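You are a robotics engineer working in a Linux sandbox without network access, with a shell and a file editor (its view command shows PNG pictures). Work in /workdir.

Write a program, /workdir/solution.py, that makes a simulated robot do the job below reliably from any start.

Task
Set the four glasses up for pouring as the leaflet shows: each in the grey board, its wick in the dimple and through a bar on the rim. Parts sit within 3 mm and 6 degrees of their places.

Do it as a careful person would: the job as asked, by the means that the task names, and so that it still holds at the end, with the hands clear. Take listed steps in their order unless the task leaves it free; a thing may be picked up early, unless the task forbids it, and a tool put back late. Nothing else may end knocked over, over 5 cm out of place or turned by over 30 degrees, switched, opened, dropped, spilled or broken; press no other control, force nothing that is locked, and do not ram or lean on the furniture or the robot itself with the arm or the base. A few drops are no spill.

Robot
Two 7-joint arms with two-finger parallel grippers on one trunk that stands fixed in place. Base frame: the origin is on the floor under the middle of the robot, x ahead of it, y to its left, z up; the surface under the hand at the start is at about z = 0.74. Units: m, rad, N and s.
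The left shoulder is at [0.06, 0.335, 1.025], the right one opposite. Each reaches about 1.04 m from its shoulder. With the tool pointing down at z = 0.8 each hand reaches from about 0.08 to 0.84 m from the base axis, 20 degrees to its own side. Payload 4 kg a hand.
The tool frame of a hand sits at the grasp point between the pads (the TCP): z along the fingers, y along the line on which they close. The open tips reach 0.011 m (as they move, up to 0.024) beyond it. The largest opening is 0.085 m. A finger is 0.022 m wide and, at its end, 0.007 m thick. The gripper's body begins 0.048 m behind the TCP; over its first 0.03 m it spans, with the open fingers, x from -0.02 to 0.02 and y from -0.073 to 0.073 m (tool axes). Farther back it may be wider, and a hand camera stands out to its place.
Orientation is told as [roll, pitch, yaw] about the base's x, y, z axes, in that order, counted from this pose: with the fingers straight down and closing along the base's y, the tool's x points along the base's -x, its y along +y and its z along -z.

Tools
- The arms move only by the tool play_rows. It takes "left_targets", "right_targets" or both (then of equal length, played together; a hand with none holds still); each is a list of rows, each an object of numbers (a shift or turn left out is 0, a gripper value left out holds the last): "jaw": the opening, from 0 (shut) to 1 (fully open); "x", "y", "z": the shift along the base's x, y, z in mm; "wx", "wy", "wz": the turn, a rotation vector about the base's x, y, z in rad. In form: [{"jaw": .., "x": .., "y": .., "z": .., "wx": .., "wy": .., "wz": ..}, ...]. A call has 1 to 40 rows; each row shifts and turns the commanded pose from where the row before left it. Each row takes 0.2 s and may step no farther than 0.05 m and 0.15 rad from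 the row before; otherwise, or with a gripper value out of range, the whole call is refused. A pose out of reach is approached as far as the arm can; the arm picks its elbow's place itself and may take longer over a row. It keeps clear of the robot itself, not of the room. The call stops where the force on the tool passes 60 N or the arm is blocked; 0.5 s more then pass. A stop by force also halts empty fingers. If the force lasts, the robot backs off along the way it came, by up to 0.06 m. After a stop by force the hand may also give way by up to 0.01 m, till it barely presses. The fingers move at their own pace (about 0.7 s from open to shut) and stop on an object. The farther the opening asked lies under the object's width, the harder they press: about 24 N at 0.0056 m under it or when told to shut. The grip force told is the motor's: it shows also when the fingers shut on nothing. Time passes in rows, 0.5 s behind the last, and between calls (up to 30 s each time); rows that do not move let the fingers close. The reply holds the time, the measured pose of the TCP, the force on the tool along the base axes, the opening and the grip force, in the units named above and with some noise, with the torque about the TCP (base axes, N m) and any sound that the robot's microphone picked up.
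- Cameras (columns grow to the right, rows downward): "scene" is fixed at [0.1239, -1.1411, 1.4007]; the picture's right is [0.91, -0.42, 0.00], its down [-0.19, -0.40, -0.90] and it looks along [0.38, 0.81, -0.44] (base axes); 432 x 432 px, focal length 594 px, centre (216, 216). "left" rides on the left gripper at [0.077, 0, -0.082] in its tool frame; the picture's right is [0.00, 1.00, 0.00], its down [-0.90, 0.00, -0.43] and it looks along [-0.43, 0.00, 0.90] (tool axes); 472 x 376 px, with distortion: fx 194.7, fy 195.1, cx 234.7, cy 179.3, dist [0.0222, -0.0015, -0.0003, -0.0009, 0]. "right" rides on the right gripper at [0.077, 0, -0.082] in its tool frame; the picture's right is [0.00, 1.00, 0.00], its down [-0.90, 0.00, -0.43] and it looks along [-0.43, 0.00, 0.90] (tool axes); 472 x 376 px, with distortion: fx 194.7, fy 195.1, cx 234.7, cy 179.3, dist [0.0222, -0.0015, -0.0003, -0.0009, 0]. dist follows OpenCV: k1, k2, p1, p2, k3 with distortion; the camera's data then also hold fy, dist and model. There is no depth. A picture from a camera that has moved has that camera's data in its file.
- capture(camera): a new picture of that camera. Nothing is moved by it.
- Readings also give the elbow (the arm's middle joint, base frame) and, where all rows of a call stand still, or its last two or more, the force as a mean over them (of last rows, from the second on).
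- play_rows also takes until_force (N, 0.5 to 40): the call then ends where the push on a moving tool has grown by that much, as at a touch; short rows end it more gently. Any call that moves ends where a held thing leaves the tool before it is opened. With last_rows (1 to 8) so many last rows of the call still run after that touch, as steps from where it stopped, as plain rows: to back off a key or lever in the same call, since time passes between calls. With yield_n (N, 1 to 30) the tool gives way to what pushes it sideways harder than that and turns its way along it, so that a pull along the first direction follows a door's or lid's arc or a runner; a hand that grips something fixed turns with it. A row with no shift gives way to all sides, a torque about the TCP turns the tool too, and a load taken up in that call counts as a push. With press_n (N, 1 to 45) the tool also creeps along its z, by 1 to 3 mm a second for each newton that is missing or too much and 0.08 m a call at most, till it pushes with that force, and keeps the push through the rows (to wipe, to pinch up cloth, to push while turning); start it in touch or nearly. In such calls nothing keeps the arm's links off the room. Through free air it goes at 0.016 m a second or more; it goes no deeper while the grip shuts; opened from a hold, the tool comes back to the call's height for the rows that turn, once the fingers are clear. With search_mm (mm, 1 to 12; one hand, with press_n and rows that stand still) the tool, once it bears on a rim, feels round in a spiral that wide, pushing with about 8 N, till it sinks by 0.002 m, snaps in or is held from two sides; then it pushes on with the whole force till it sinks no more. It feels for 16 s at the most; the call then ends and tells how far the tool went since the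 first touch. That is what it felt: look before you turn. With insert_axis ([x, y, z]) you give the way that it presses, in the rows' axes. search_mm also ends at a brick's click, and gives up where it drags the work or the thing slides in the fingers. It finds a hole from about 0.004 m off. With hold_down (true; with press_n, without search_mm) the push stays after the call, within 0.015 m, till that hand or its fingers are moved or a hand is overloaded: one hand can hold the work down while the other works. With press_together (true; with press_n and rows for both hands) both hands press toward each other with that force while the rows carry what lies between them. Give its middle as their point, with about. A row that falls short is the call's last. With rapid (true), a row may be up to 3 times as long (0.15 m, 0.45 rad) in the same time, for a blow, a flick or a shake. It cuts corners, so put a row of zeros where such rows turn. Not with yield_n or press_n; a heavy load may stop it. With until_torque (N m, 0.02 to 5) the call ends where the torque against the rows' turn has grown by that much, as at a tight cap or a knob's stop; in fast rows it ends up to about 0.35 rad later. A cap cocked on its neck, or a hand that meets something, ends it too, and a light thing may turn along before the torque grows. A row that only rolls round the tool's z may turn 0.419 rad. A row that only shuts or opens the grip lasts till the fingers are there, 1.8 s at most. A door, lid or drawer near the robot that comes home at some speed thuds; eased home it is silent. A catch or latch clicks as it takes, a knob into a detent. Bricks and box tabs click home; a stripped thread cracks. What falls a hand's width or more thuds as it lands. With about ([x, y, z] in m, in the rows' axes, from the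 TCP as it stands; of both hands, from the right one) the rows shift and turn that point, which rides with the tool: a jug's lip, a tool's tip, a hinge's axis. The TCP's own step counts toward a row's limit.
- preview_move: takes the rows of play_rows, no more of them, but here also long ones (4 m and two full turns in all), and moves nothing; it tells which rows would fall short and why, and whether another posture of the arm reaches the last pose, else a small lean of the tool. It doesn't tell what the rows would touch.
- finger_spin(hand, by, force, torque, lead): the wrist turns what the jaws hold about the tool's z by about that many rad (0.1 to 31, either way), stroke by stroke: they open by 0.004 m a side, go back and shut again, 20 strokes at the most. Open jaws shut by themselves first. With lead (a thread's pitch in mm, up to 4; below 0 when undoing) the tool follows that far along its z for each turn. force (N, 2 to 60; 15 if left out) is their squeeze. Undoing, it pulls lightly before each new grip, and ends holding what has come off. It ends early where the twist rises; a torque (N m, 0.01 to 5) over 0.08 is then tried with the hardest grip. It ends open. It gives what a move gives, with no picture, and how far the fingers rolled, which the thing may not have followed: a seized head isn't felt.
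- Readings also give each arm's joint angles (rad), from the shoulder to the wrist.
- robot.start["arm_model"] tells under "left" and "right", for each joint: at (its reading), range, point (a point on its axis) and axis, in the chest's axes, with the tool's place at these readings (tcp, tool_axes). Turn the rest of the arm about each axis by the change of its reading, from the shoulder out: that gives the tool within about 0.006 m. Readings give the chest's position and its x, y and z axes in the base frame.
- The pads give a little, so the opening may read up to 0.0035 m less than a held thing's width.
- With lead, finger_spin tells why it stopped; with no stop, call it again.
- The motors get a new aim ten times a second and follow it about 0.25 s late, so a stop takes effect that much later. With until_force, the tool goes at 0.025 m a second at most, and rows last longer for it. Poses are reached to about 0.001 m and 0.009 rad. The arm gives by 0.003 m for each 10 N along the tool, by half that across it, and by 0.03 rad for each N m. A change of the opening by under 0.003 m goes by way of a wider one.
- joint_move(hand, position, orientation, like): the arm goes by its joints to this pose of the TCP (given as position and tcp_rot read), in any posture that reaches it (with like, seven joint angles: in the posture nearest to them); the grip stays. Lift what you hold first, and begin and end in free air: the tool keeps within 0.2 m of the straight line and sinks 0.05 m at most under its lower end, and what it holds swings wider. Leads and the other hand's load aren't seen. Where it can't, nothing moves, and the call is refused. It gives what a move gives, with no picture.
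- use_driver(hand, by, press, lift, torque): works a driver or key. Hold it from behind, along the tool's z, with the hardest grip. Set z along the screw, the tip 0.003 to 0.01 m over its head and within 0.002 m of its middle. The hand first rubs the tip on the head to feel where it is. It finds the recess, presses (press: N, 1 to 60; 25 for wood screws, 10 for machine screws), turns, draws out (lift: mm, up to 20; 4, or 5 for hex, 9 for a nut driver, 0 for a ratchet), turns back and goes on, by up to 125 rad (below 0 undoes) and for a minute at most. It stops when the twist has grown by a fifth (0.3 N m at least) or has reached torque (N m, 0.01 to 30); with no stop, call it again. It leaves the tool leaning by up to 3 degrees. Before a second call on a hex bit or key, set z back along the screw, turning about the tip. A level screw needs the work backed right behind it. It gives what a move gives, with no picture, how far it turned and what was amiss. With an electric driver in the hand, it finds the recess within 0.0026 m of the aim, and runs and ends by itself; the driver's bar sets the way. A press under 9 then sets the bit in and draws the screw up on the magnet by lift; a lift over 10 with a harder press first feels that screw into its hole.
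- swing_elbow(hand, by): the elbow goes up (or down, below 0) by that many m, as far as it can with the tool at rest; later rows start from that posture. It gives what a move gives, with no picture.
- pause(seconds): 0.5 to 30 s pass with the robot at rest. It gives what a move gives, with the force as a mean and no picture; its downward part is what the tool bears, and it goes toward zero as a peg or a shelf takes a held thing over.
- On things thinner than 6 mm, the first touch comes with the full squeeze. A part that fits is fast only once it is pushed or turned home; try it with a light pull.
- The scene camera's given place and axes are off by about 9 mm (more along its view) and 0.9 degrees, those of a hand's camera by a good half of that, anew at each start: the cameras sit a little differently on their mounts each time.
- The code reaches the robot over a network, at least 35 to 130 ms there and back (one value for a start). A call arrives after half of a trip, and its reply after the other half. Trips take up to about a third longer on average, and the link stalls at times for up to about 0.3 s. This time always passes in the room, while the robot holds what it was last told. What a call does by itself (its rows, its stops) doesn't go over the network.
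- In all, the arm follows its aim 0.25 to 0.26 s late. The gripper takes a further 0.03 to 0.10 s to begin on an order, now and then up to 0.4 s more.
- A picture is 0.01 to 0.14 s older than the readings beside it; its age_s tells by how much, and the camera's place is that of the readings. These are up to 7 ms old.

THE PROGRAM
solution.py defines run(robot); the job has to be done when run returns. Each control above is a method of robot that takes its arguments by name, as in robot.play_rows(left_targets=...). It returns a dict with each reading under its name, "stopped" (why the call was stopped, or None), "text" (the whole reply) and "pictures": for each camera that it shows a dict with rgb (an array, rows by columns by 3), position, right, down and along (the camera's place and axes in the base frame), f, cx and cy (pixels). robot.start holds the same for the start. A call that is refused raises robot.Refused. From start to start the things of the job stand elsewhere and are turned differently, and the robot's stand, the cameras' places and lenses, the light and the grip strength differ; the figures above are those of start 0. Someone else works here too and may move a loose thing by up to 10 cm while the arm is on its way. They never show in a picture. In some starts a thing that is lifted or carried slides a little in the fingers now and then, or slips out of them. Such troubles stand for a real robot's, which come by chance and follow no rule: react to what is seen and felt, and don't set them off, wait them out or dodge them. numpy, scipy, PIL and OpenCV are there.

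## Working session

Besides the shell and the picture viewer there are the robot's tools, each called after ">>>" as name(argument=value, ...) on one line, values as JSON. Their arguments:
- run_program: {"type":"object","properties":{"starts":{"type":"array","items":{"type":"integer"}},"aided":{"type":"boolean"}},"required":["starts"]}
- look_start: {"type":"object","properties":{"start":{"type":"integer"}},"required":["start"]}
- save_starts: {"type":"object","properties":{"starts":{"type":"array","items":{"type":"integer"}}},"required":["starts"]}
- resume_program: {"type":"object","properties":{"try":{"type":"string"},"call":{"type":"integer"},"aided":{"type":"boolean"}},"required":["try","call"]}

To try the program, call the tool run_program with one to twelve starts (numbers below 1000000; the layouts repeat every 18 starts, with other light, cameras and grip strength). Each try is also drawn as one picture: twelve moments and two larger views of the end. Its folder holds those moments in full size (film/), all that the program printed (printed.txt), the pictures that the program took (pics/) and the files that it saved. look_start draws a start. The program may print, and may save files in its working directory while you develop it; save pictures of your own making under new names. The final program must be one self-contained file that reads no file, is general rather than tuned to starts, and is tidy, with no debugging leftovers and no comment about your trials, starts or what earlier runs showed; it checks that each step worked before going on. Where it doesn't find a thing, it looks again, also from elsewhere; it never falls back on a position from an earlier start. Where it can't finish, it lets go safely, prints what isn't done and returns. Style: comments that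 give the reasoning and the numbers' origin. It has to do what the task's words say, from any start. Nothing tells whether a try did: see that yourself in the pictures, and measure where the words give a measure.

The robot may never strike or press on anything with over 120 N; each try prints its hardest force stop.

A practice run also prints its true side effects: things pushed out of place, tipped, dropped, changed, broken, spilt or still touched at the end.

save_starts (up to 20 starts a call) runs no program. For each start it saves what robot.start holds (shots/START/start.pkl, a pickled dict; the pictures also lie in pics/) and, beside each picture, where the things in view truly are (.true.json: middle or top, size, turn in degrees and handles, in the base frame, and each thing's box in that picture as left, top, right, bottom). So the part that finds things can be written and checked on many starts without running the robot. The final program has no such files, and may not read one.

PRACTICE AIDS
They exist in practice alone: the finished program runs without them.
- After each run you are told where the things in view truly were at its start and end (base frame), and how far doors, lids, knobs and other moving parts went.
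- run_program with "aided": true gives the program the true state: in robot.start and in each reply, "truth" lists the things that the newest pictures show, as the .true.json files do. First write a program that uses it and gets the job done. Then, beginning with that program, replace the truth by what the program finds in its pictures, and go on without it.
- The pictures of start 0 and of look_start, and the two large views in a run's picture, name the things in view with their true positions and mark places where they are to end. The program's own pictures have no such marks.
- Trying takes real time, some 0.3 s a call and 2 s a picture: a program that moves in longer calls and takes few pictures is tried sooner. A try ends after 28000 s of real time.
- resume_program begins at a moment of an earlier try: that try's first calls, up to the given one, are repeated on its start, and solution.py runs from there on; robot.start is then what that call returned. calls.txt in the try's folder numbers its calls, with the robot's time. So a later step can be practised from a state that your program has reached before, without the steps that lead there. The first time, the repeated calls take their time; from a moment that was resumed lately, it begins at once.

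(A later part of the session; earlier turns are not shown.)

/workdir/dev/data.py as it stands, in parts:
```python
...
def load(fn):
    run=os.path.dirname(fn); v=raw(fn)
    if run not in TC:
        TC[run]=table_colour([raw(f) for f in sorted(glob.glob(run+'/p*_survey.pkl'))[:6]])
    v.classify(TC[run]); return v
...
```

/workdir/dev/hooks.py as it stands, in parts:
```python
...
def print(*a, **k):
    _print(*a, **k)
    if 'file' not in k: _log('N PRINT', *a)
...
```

View /workdir/runs/042_start707/film.png

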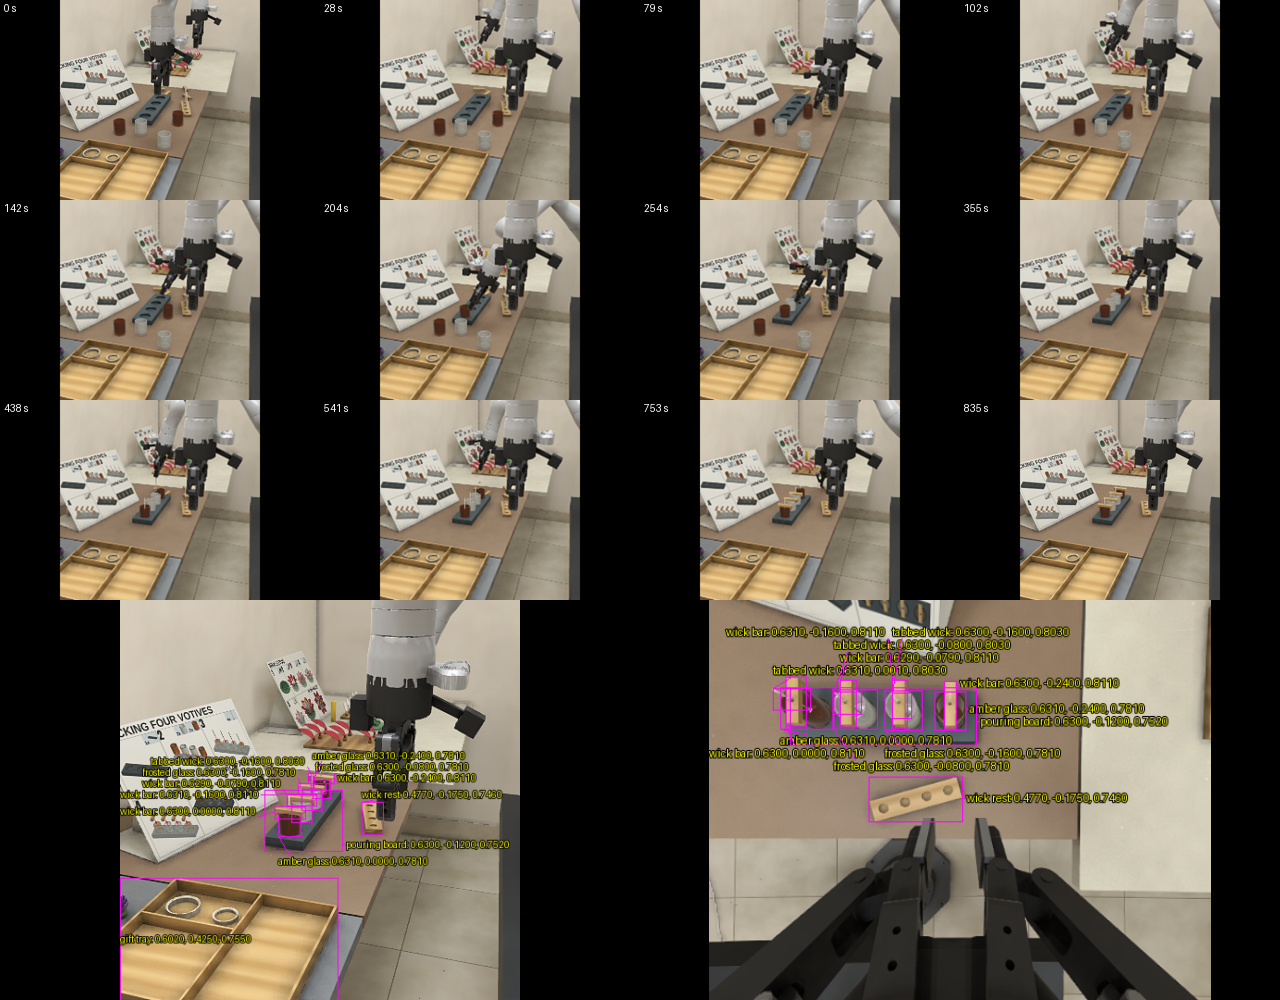

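View /workdir/runs/042_start711/film.png

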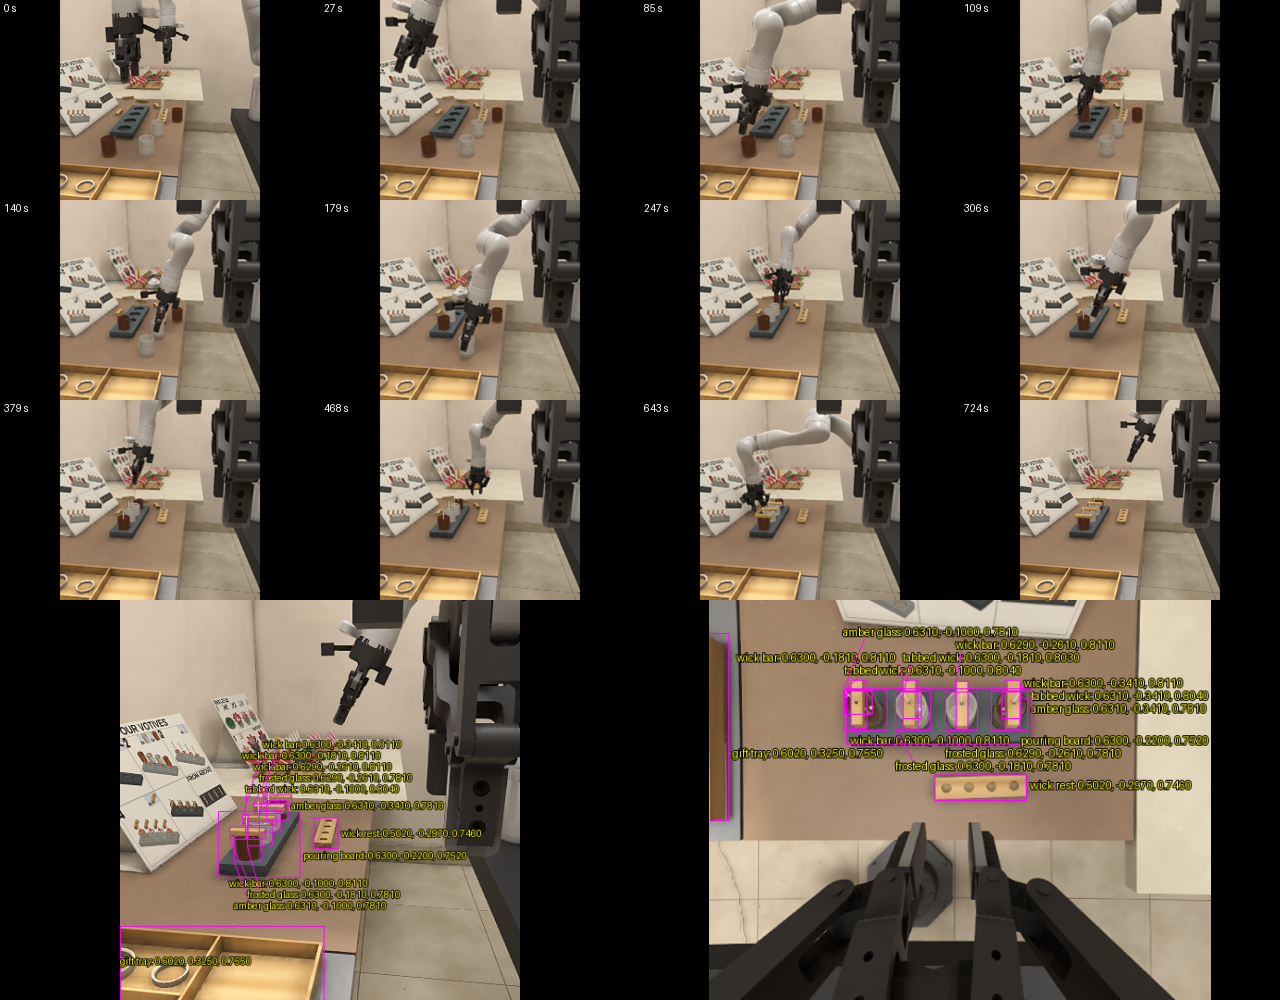

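```bash
cd /workdir; python3 - <<'E'
import cv2,numpy as np
rows=[]
for run,ns in (('042_start707',(567,570,573,576)),('042_start711',(505,508,511,514))):
    ims=[]
    for n in ns:
        im=cv2.imread(f'runs/{run}/pics/{n:03d}_right.png')[130:290,150:320]; im=cv2.resize(im,None,fx=2.3,fy=2.3,interpolation=cv2.INTER_CUBIC); cv2.putText(im,f'{run[-3:]} {n}',(4,18),0,.6,(0,255,0),2); ims.append(im)
    rows.append(np.hstack(ims))
cv2.imwrite('v/a.png',np.vstack(rows))
E
```

```text
(no output)
```

View /workdir/v/a.png

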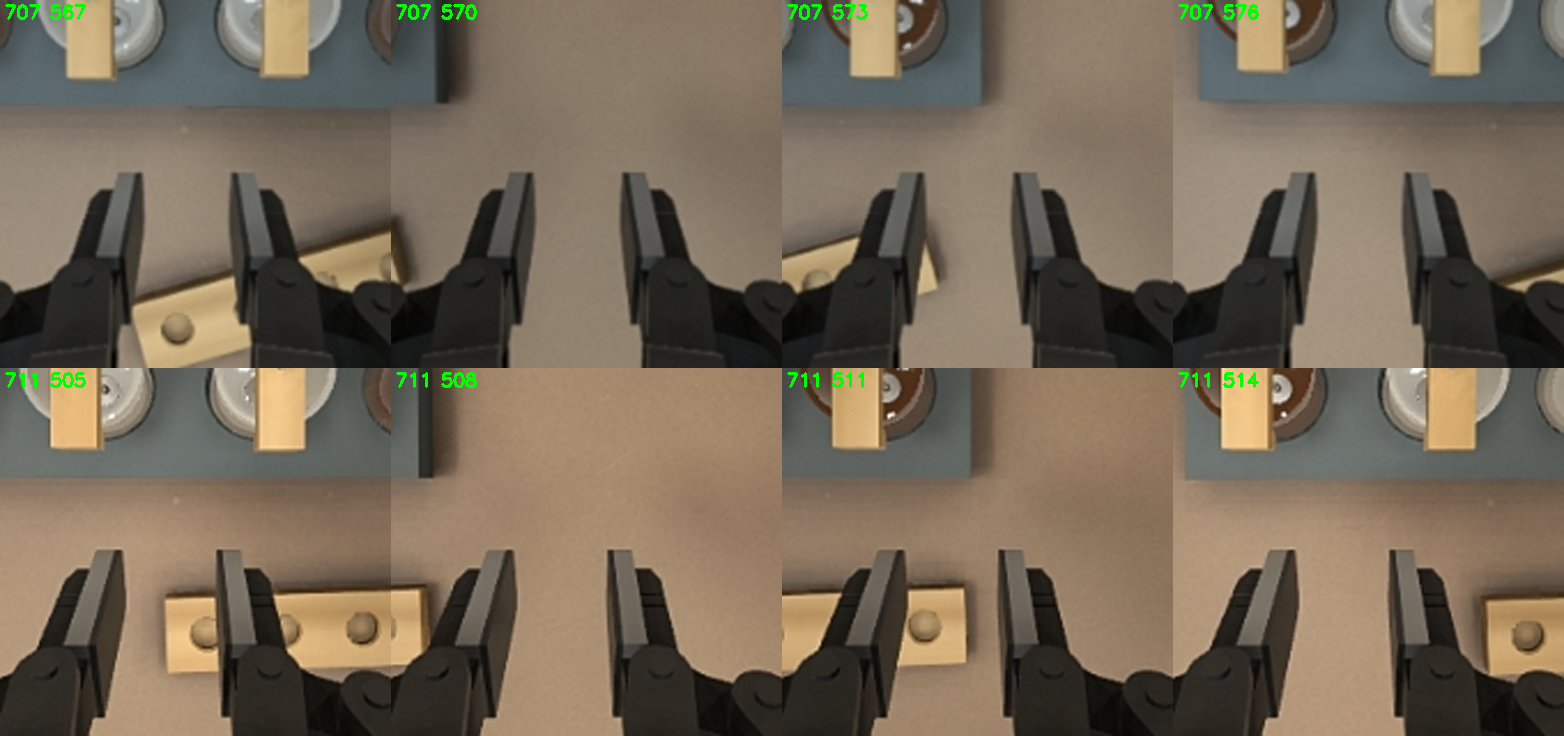

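```bash
cd /workdir; python3 - <<'E'
import cv2,numpy as np
rows=[]
for run,n in (('042_start707',567),('042_start707',576),('042_start711',505),('042_start711',511)):
    im=cv2.imread(f'runs/{run}/pics/{n:03d}_right.png')[70:175,20:460]; im=cv2.resize(im,None,fx=3,fy=3,interpolation=cv2.INTER_CUBIC); cv2.putText(im,f'{run[-3:]} {n}',(4,18),0,.6,(0,255,0),2); rows.append(im)
cv2.imwrite('v/a.png',np.vstack(rows))
E
for s in 701 702 705; do echo == $s; grep -n -i "left the tool" runs/042_start$s/calls.txt | cut -c1-220; done
```

```text
== 701
== 702
== 705
```

View /workdir/v/a.png

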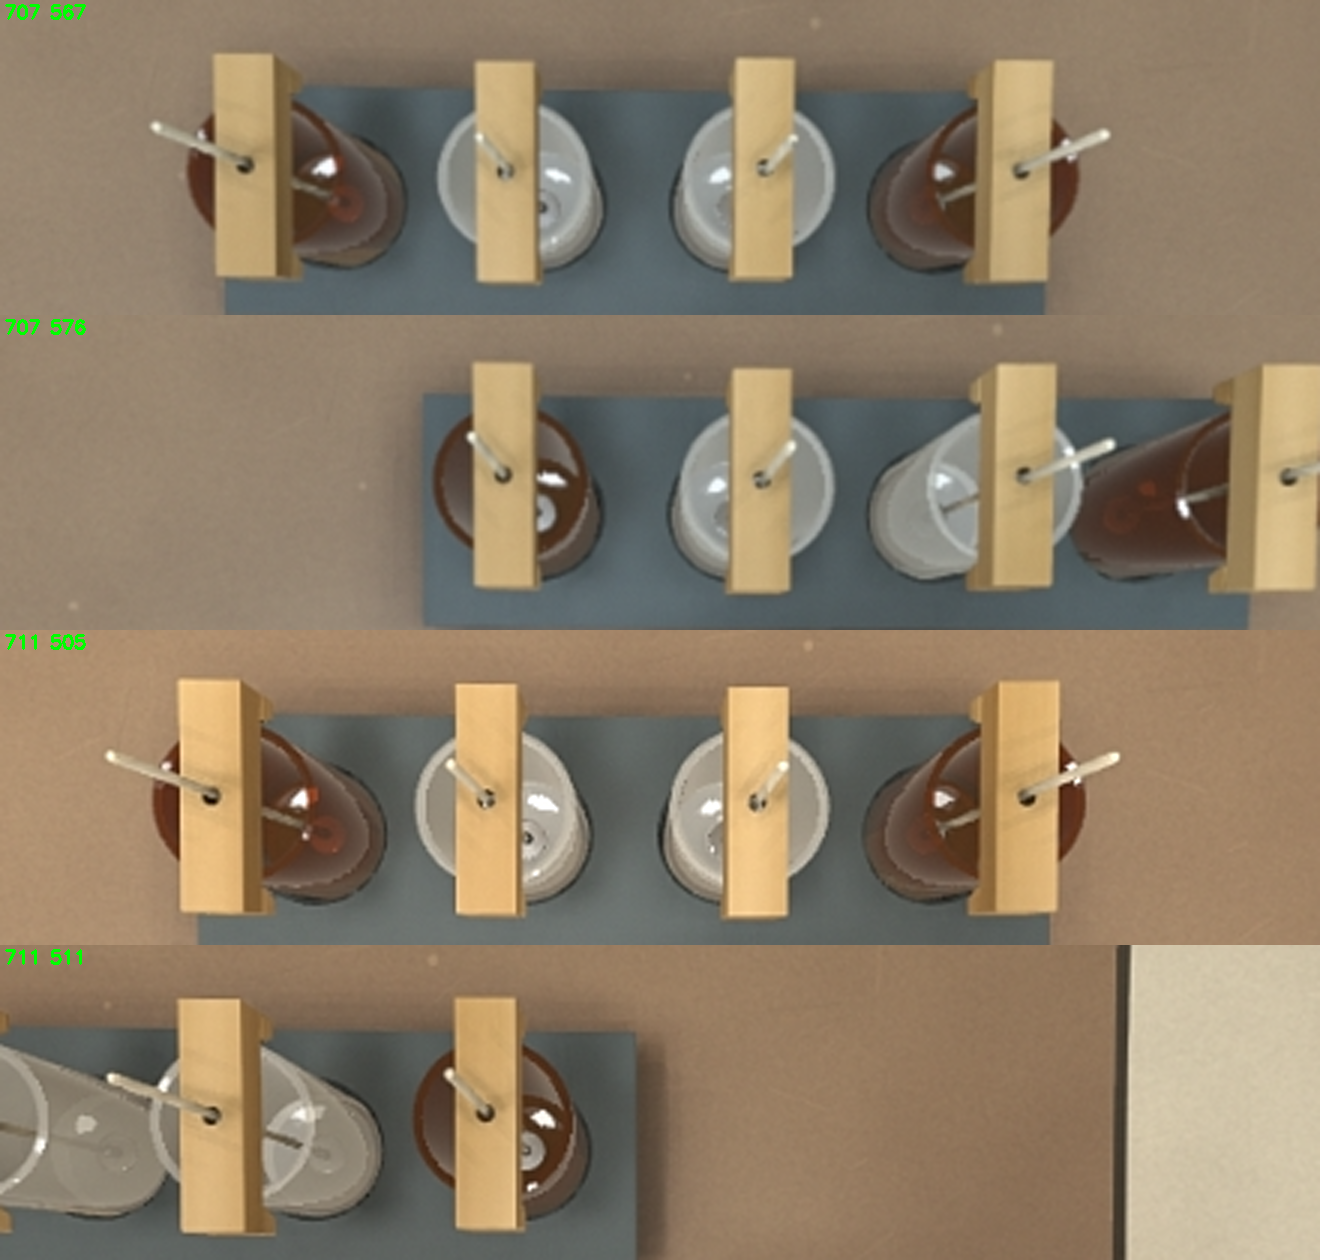

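```bash
cd /workdir; head -5 runs/042_start701/calls.txt | cut -c1-250; python3 - <<'E'
import glob,json,numpy as np
for s in (701,702,705,706,707,708,709,710):
    fs=sorted(glob.glob(f'runs/042_start{s}/pics/*_right.png'))
    P=[(int(f.split('/')[-1][:3]),np.array(json.load(open(f[:-4]+'.json'))['position'])) for f in fs]
    # a survey begins near (0.38,-0.45)
    starts=[i for i,(n,p) in enumerate(P) if i+2<len(P) and abs(p[1]+0.45)<0.04 and abs(P[i+1][1][1]+0.19)<0.04 and abs(P[i+2][1][1]-0.07)<0.04]
    print(s,[([P[j][0] for j in range(max(i-3,0),i)],[P[j][0] for j in range(i,i+6)]) for i in starts[1:]])
E
```

```text
1 3.2 s play_rows
2 10.6 s play_rows
3 12.5 s play_rows
4 13.7 s pause
5 13.8 s capture
701 [([81, 85, 89], [93, 97, 100, 105, 108, 112]), ([384, 387, 392], [403, 406, 409, 414, 417, 420])]
702 [([52, 57, 64], [75, 80, 83, 87, 90, 94]), ([253, 257, 261], [271, 274, 277, 280, 284, 287]), ([433, 438, 445], [473, 476, 479, 482, 486, 489])]
705 [([165, 169, 180], [187, 190, 193, 196, 200, 203])]
706 [([48, 52, 57], [62, 65, 69, 72, 76, 79]), ([69, 72, 76], [79, 83, 86, 90, 93, 97])]
707 [([43, 48, 52], [57, 61, 64, 69, 73, 76])]
708 [([124, 128, 138], [150, 153, 157, 161, 164, 168]), ([157, 161, 164], [168, 172, 175, 178, 182, 185])]
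709 [([414, 417, 421], [426, 430, 433, 436, 439, 442])]
710 [([194, 198, 207], [217, 220, 224, 227, 231, 234])]
```

```bash
cd /workdir; python3 - <<'E'
import cv2,numpy as np
L=[(701,(89,392,403,406)),(702,(64,261,271,274)),(702,(445,473,476,479)),(705,(169,180,190,193))]
rows=[]
for s,ns in L:
    ims=[]
    for n in ns:
        im=cv2.imread(f'runs/042_start{s}/pics/{n:03d}_right.png')[20:320,46:426].copy(); cv2.putText(im,f'{s} {n}',(4,18),0,.6,(0,255,0),2); ims.append(im)
    rows.append(np.hstack(ims))
cv2.imwrite('v/a.png',np.vstack(rows))
L=[(706,(52,57)),(707,(48,52)),(709,(417,421)),(701,(85,89))]
ims=[]
for s,ns in L:
    for n in ns:
        im=cv2.imread(f'runs/042_start{s}/pics/{n:03d}_right.png')[20:320,46:426].copy(); cv2.putText(im,f'{s} {n}',(4,18),0,.6,(0,255,0),2); ims.append(im)
cv2.imwrite('v/b.png',np.vstack([np.hstack(ims[:4]),np.hstack(ims[4:])]))
E
sed -n 400,440p runs/042_start702/calls.txt | tr '\n' '|'
```

```text
400 657.8 s capture|401 659.9 s play_rows|402 661.1 s play_rows|403 662.3 s play_rows|404 664.2 s play_rows|405 665.4 s play_rows|406 666.6 s play_rows|407 667.7 s play_rows|408 668.9 s play_rows|409 670.5 s play_rows|410 671.7 s play_rows|411 672.9 s play_rows|412 674.1 s play_rows|413 675.3 s play_rows|414 676.5 s play_rows|415 677.7 s play_rows|416 678.9 s play_rows|417 681.7 s play_rows|418 683.4 s play_rows|419 684.5 s pause|420 689.8 s play_rows|421 693.6 s play_rows|422 694.5 s play_rows|423 695.5 s play_rows|424 698.9 s play_rows|425 700.8 s play_rows|426 701.9 s pause|427 702.0 s capture|428 704.3 s play_rows|429 705.4 s pause|430 705.5 s capture|431 707.7 s play_rows|432 708.8 s pause|433 708.9 s capture|434 710.9 s play_rows|435 712.0 s pause|436 712.0 s capture|437 714.3 s play_rows|438 715.3 s pause|439 715.4 s capture|440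 717.6 s play_rows|
```

View /workdir/v/a.png

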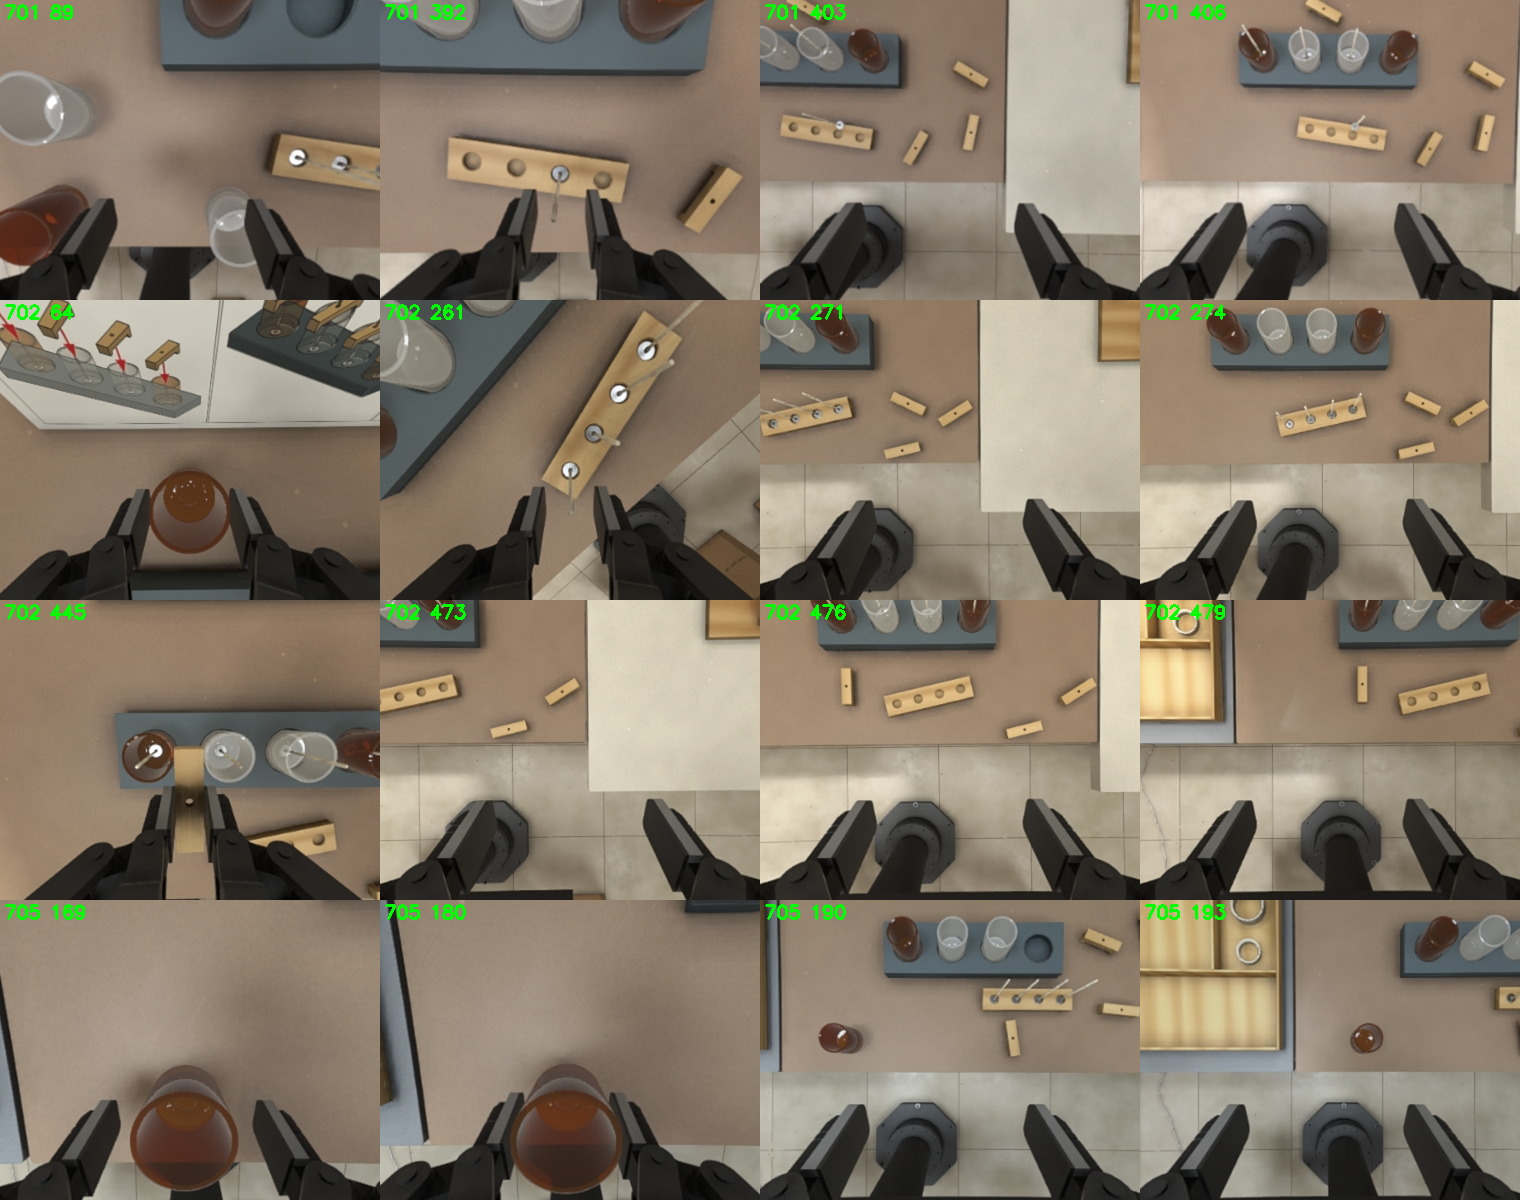

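View /workdir/v/b.png

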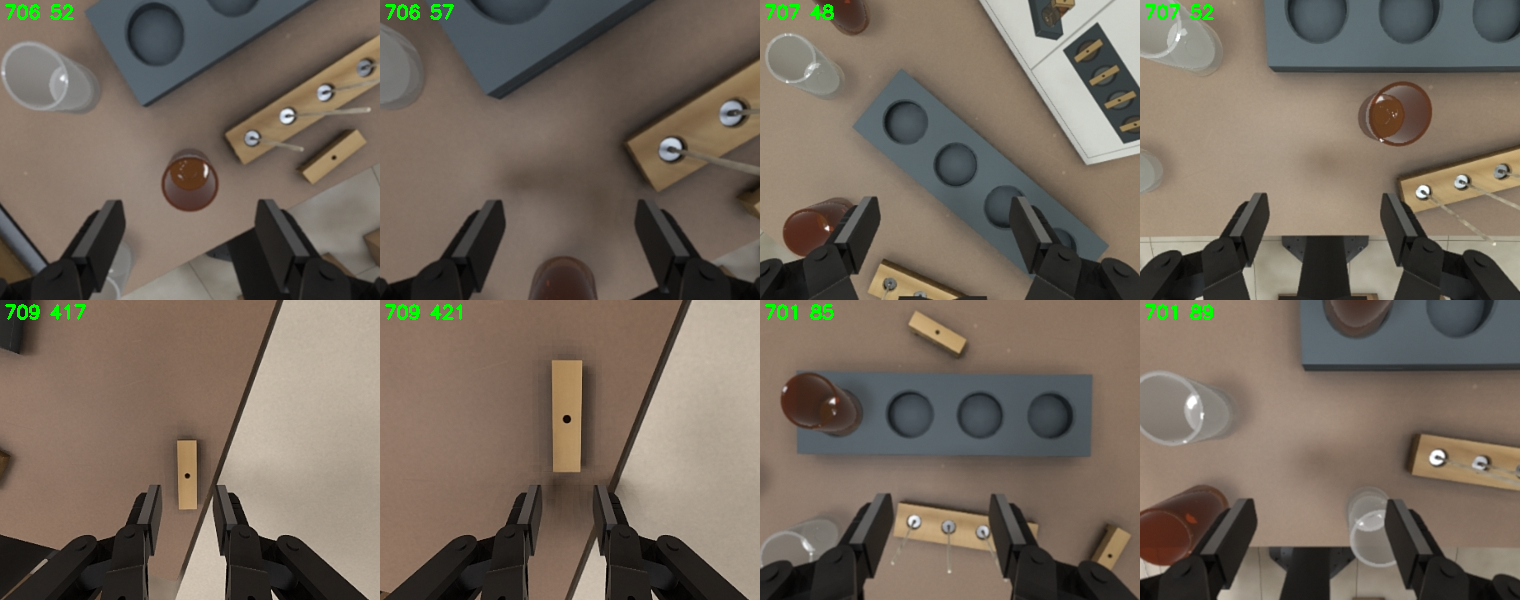

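```bash
cd /workdir; cmp solution.py runs/042_start711/solution.py && echo "identical to the tested file"; grep -n -i -E "truth|open\(|imwrite|pickle|\.load\(|debug|trial|TODO|start [0-9]|earlier run" solution.py; grep -n "print(" solution.py
```

```text
identical to the tested file
1348:                print("Setback:", trouble)
1584:                print("Setback:", trouble)
1589:            print("The hand could not withdraw:", trouble)
1598:    print("Not done: " + "; ".join(undone) if undone else "All four glasses are set up.")
```

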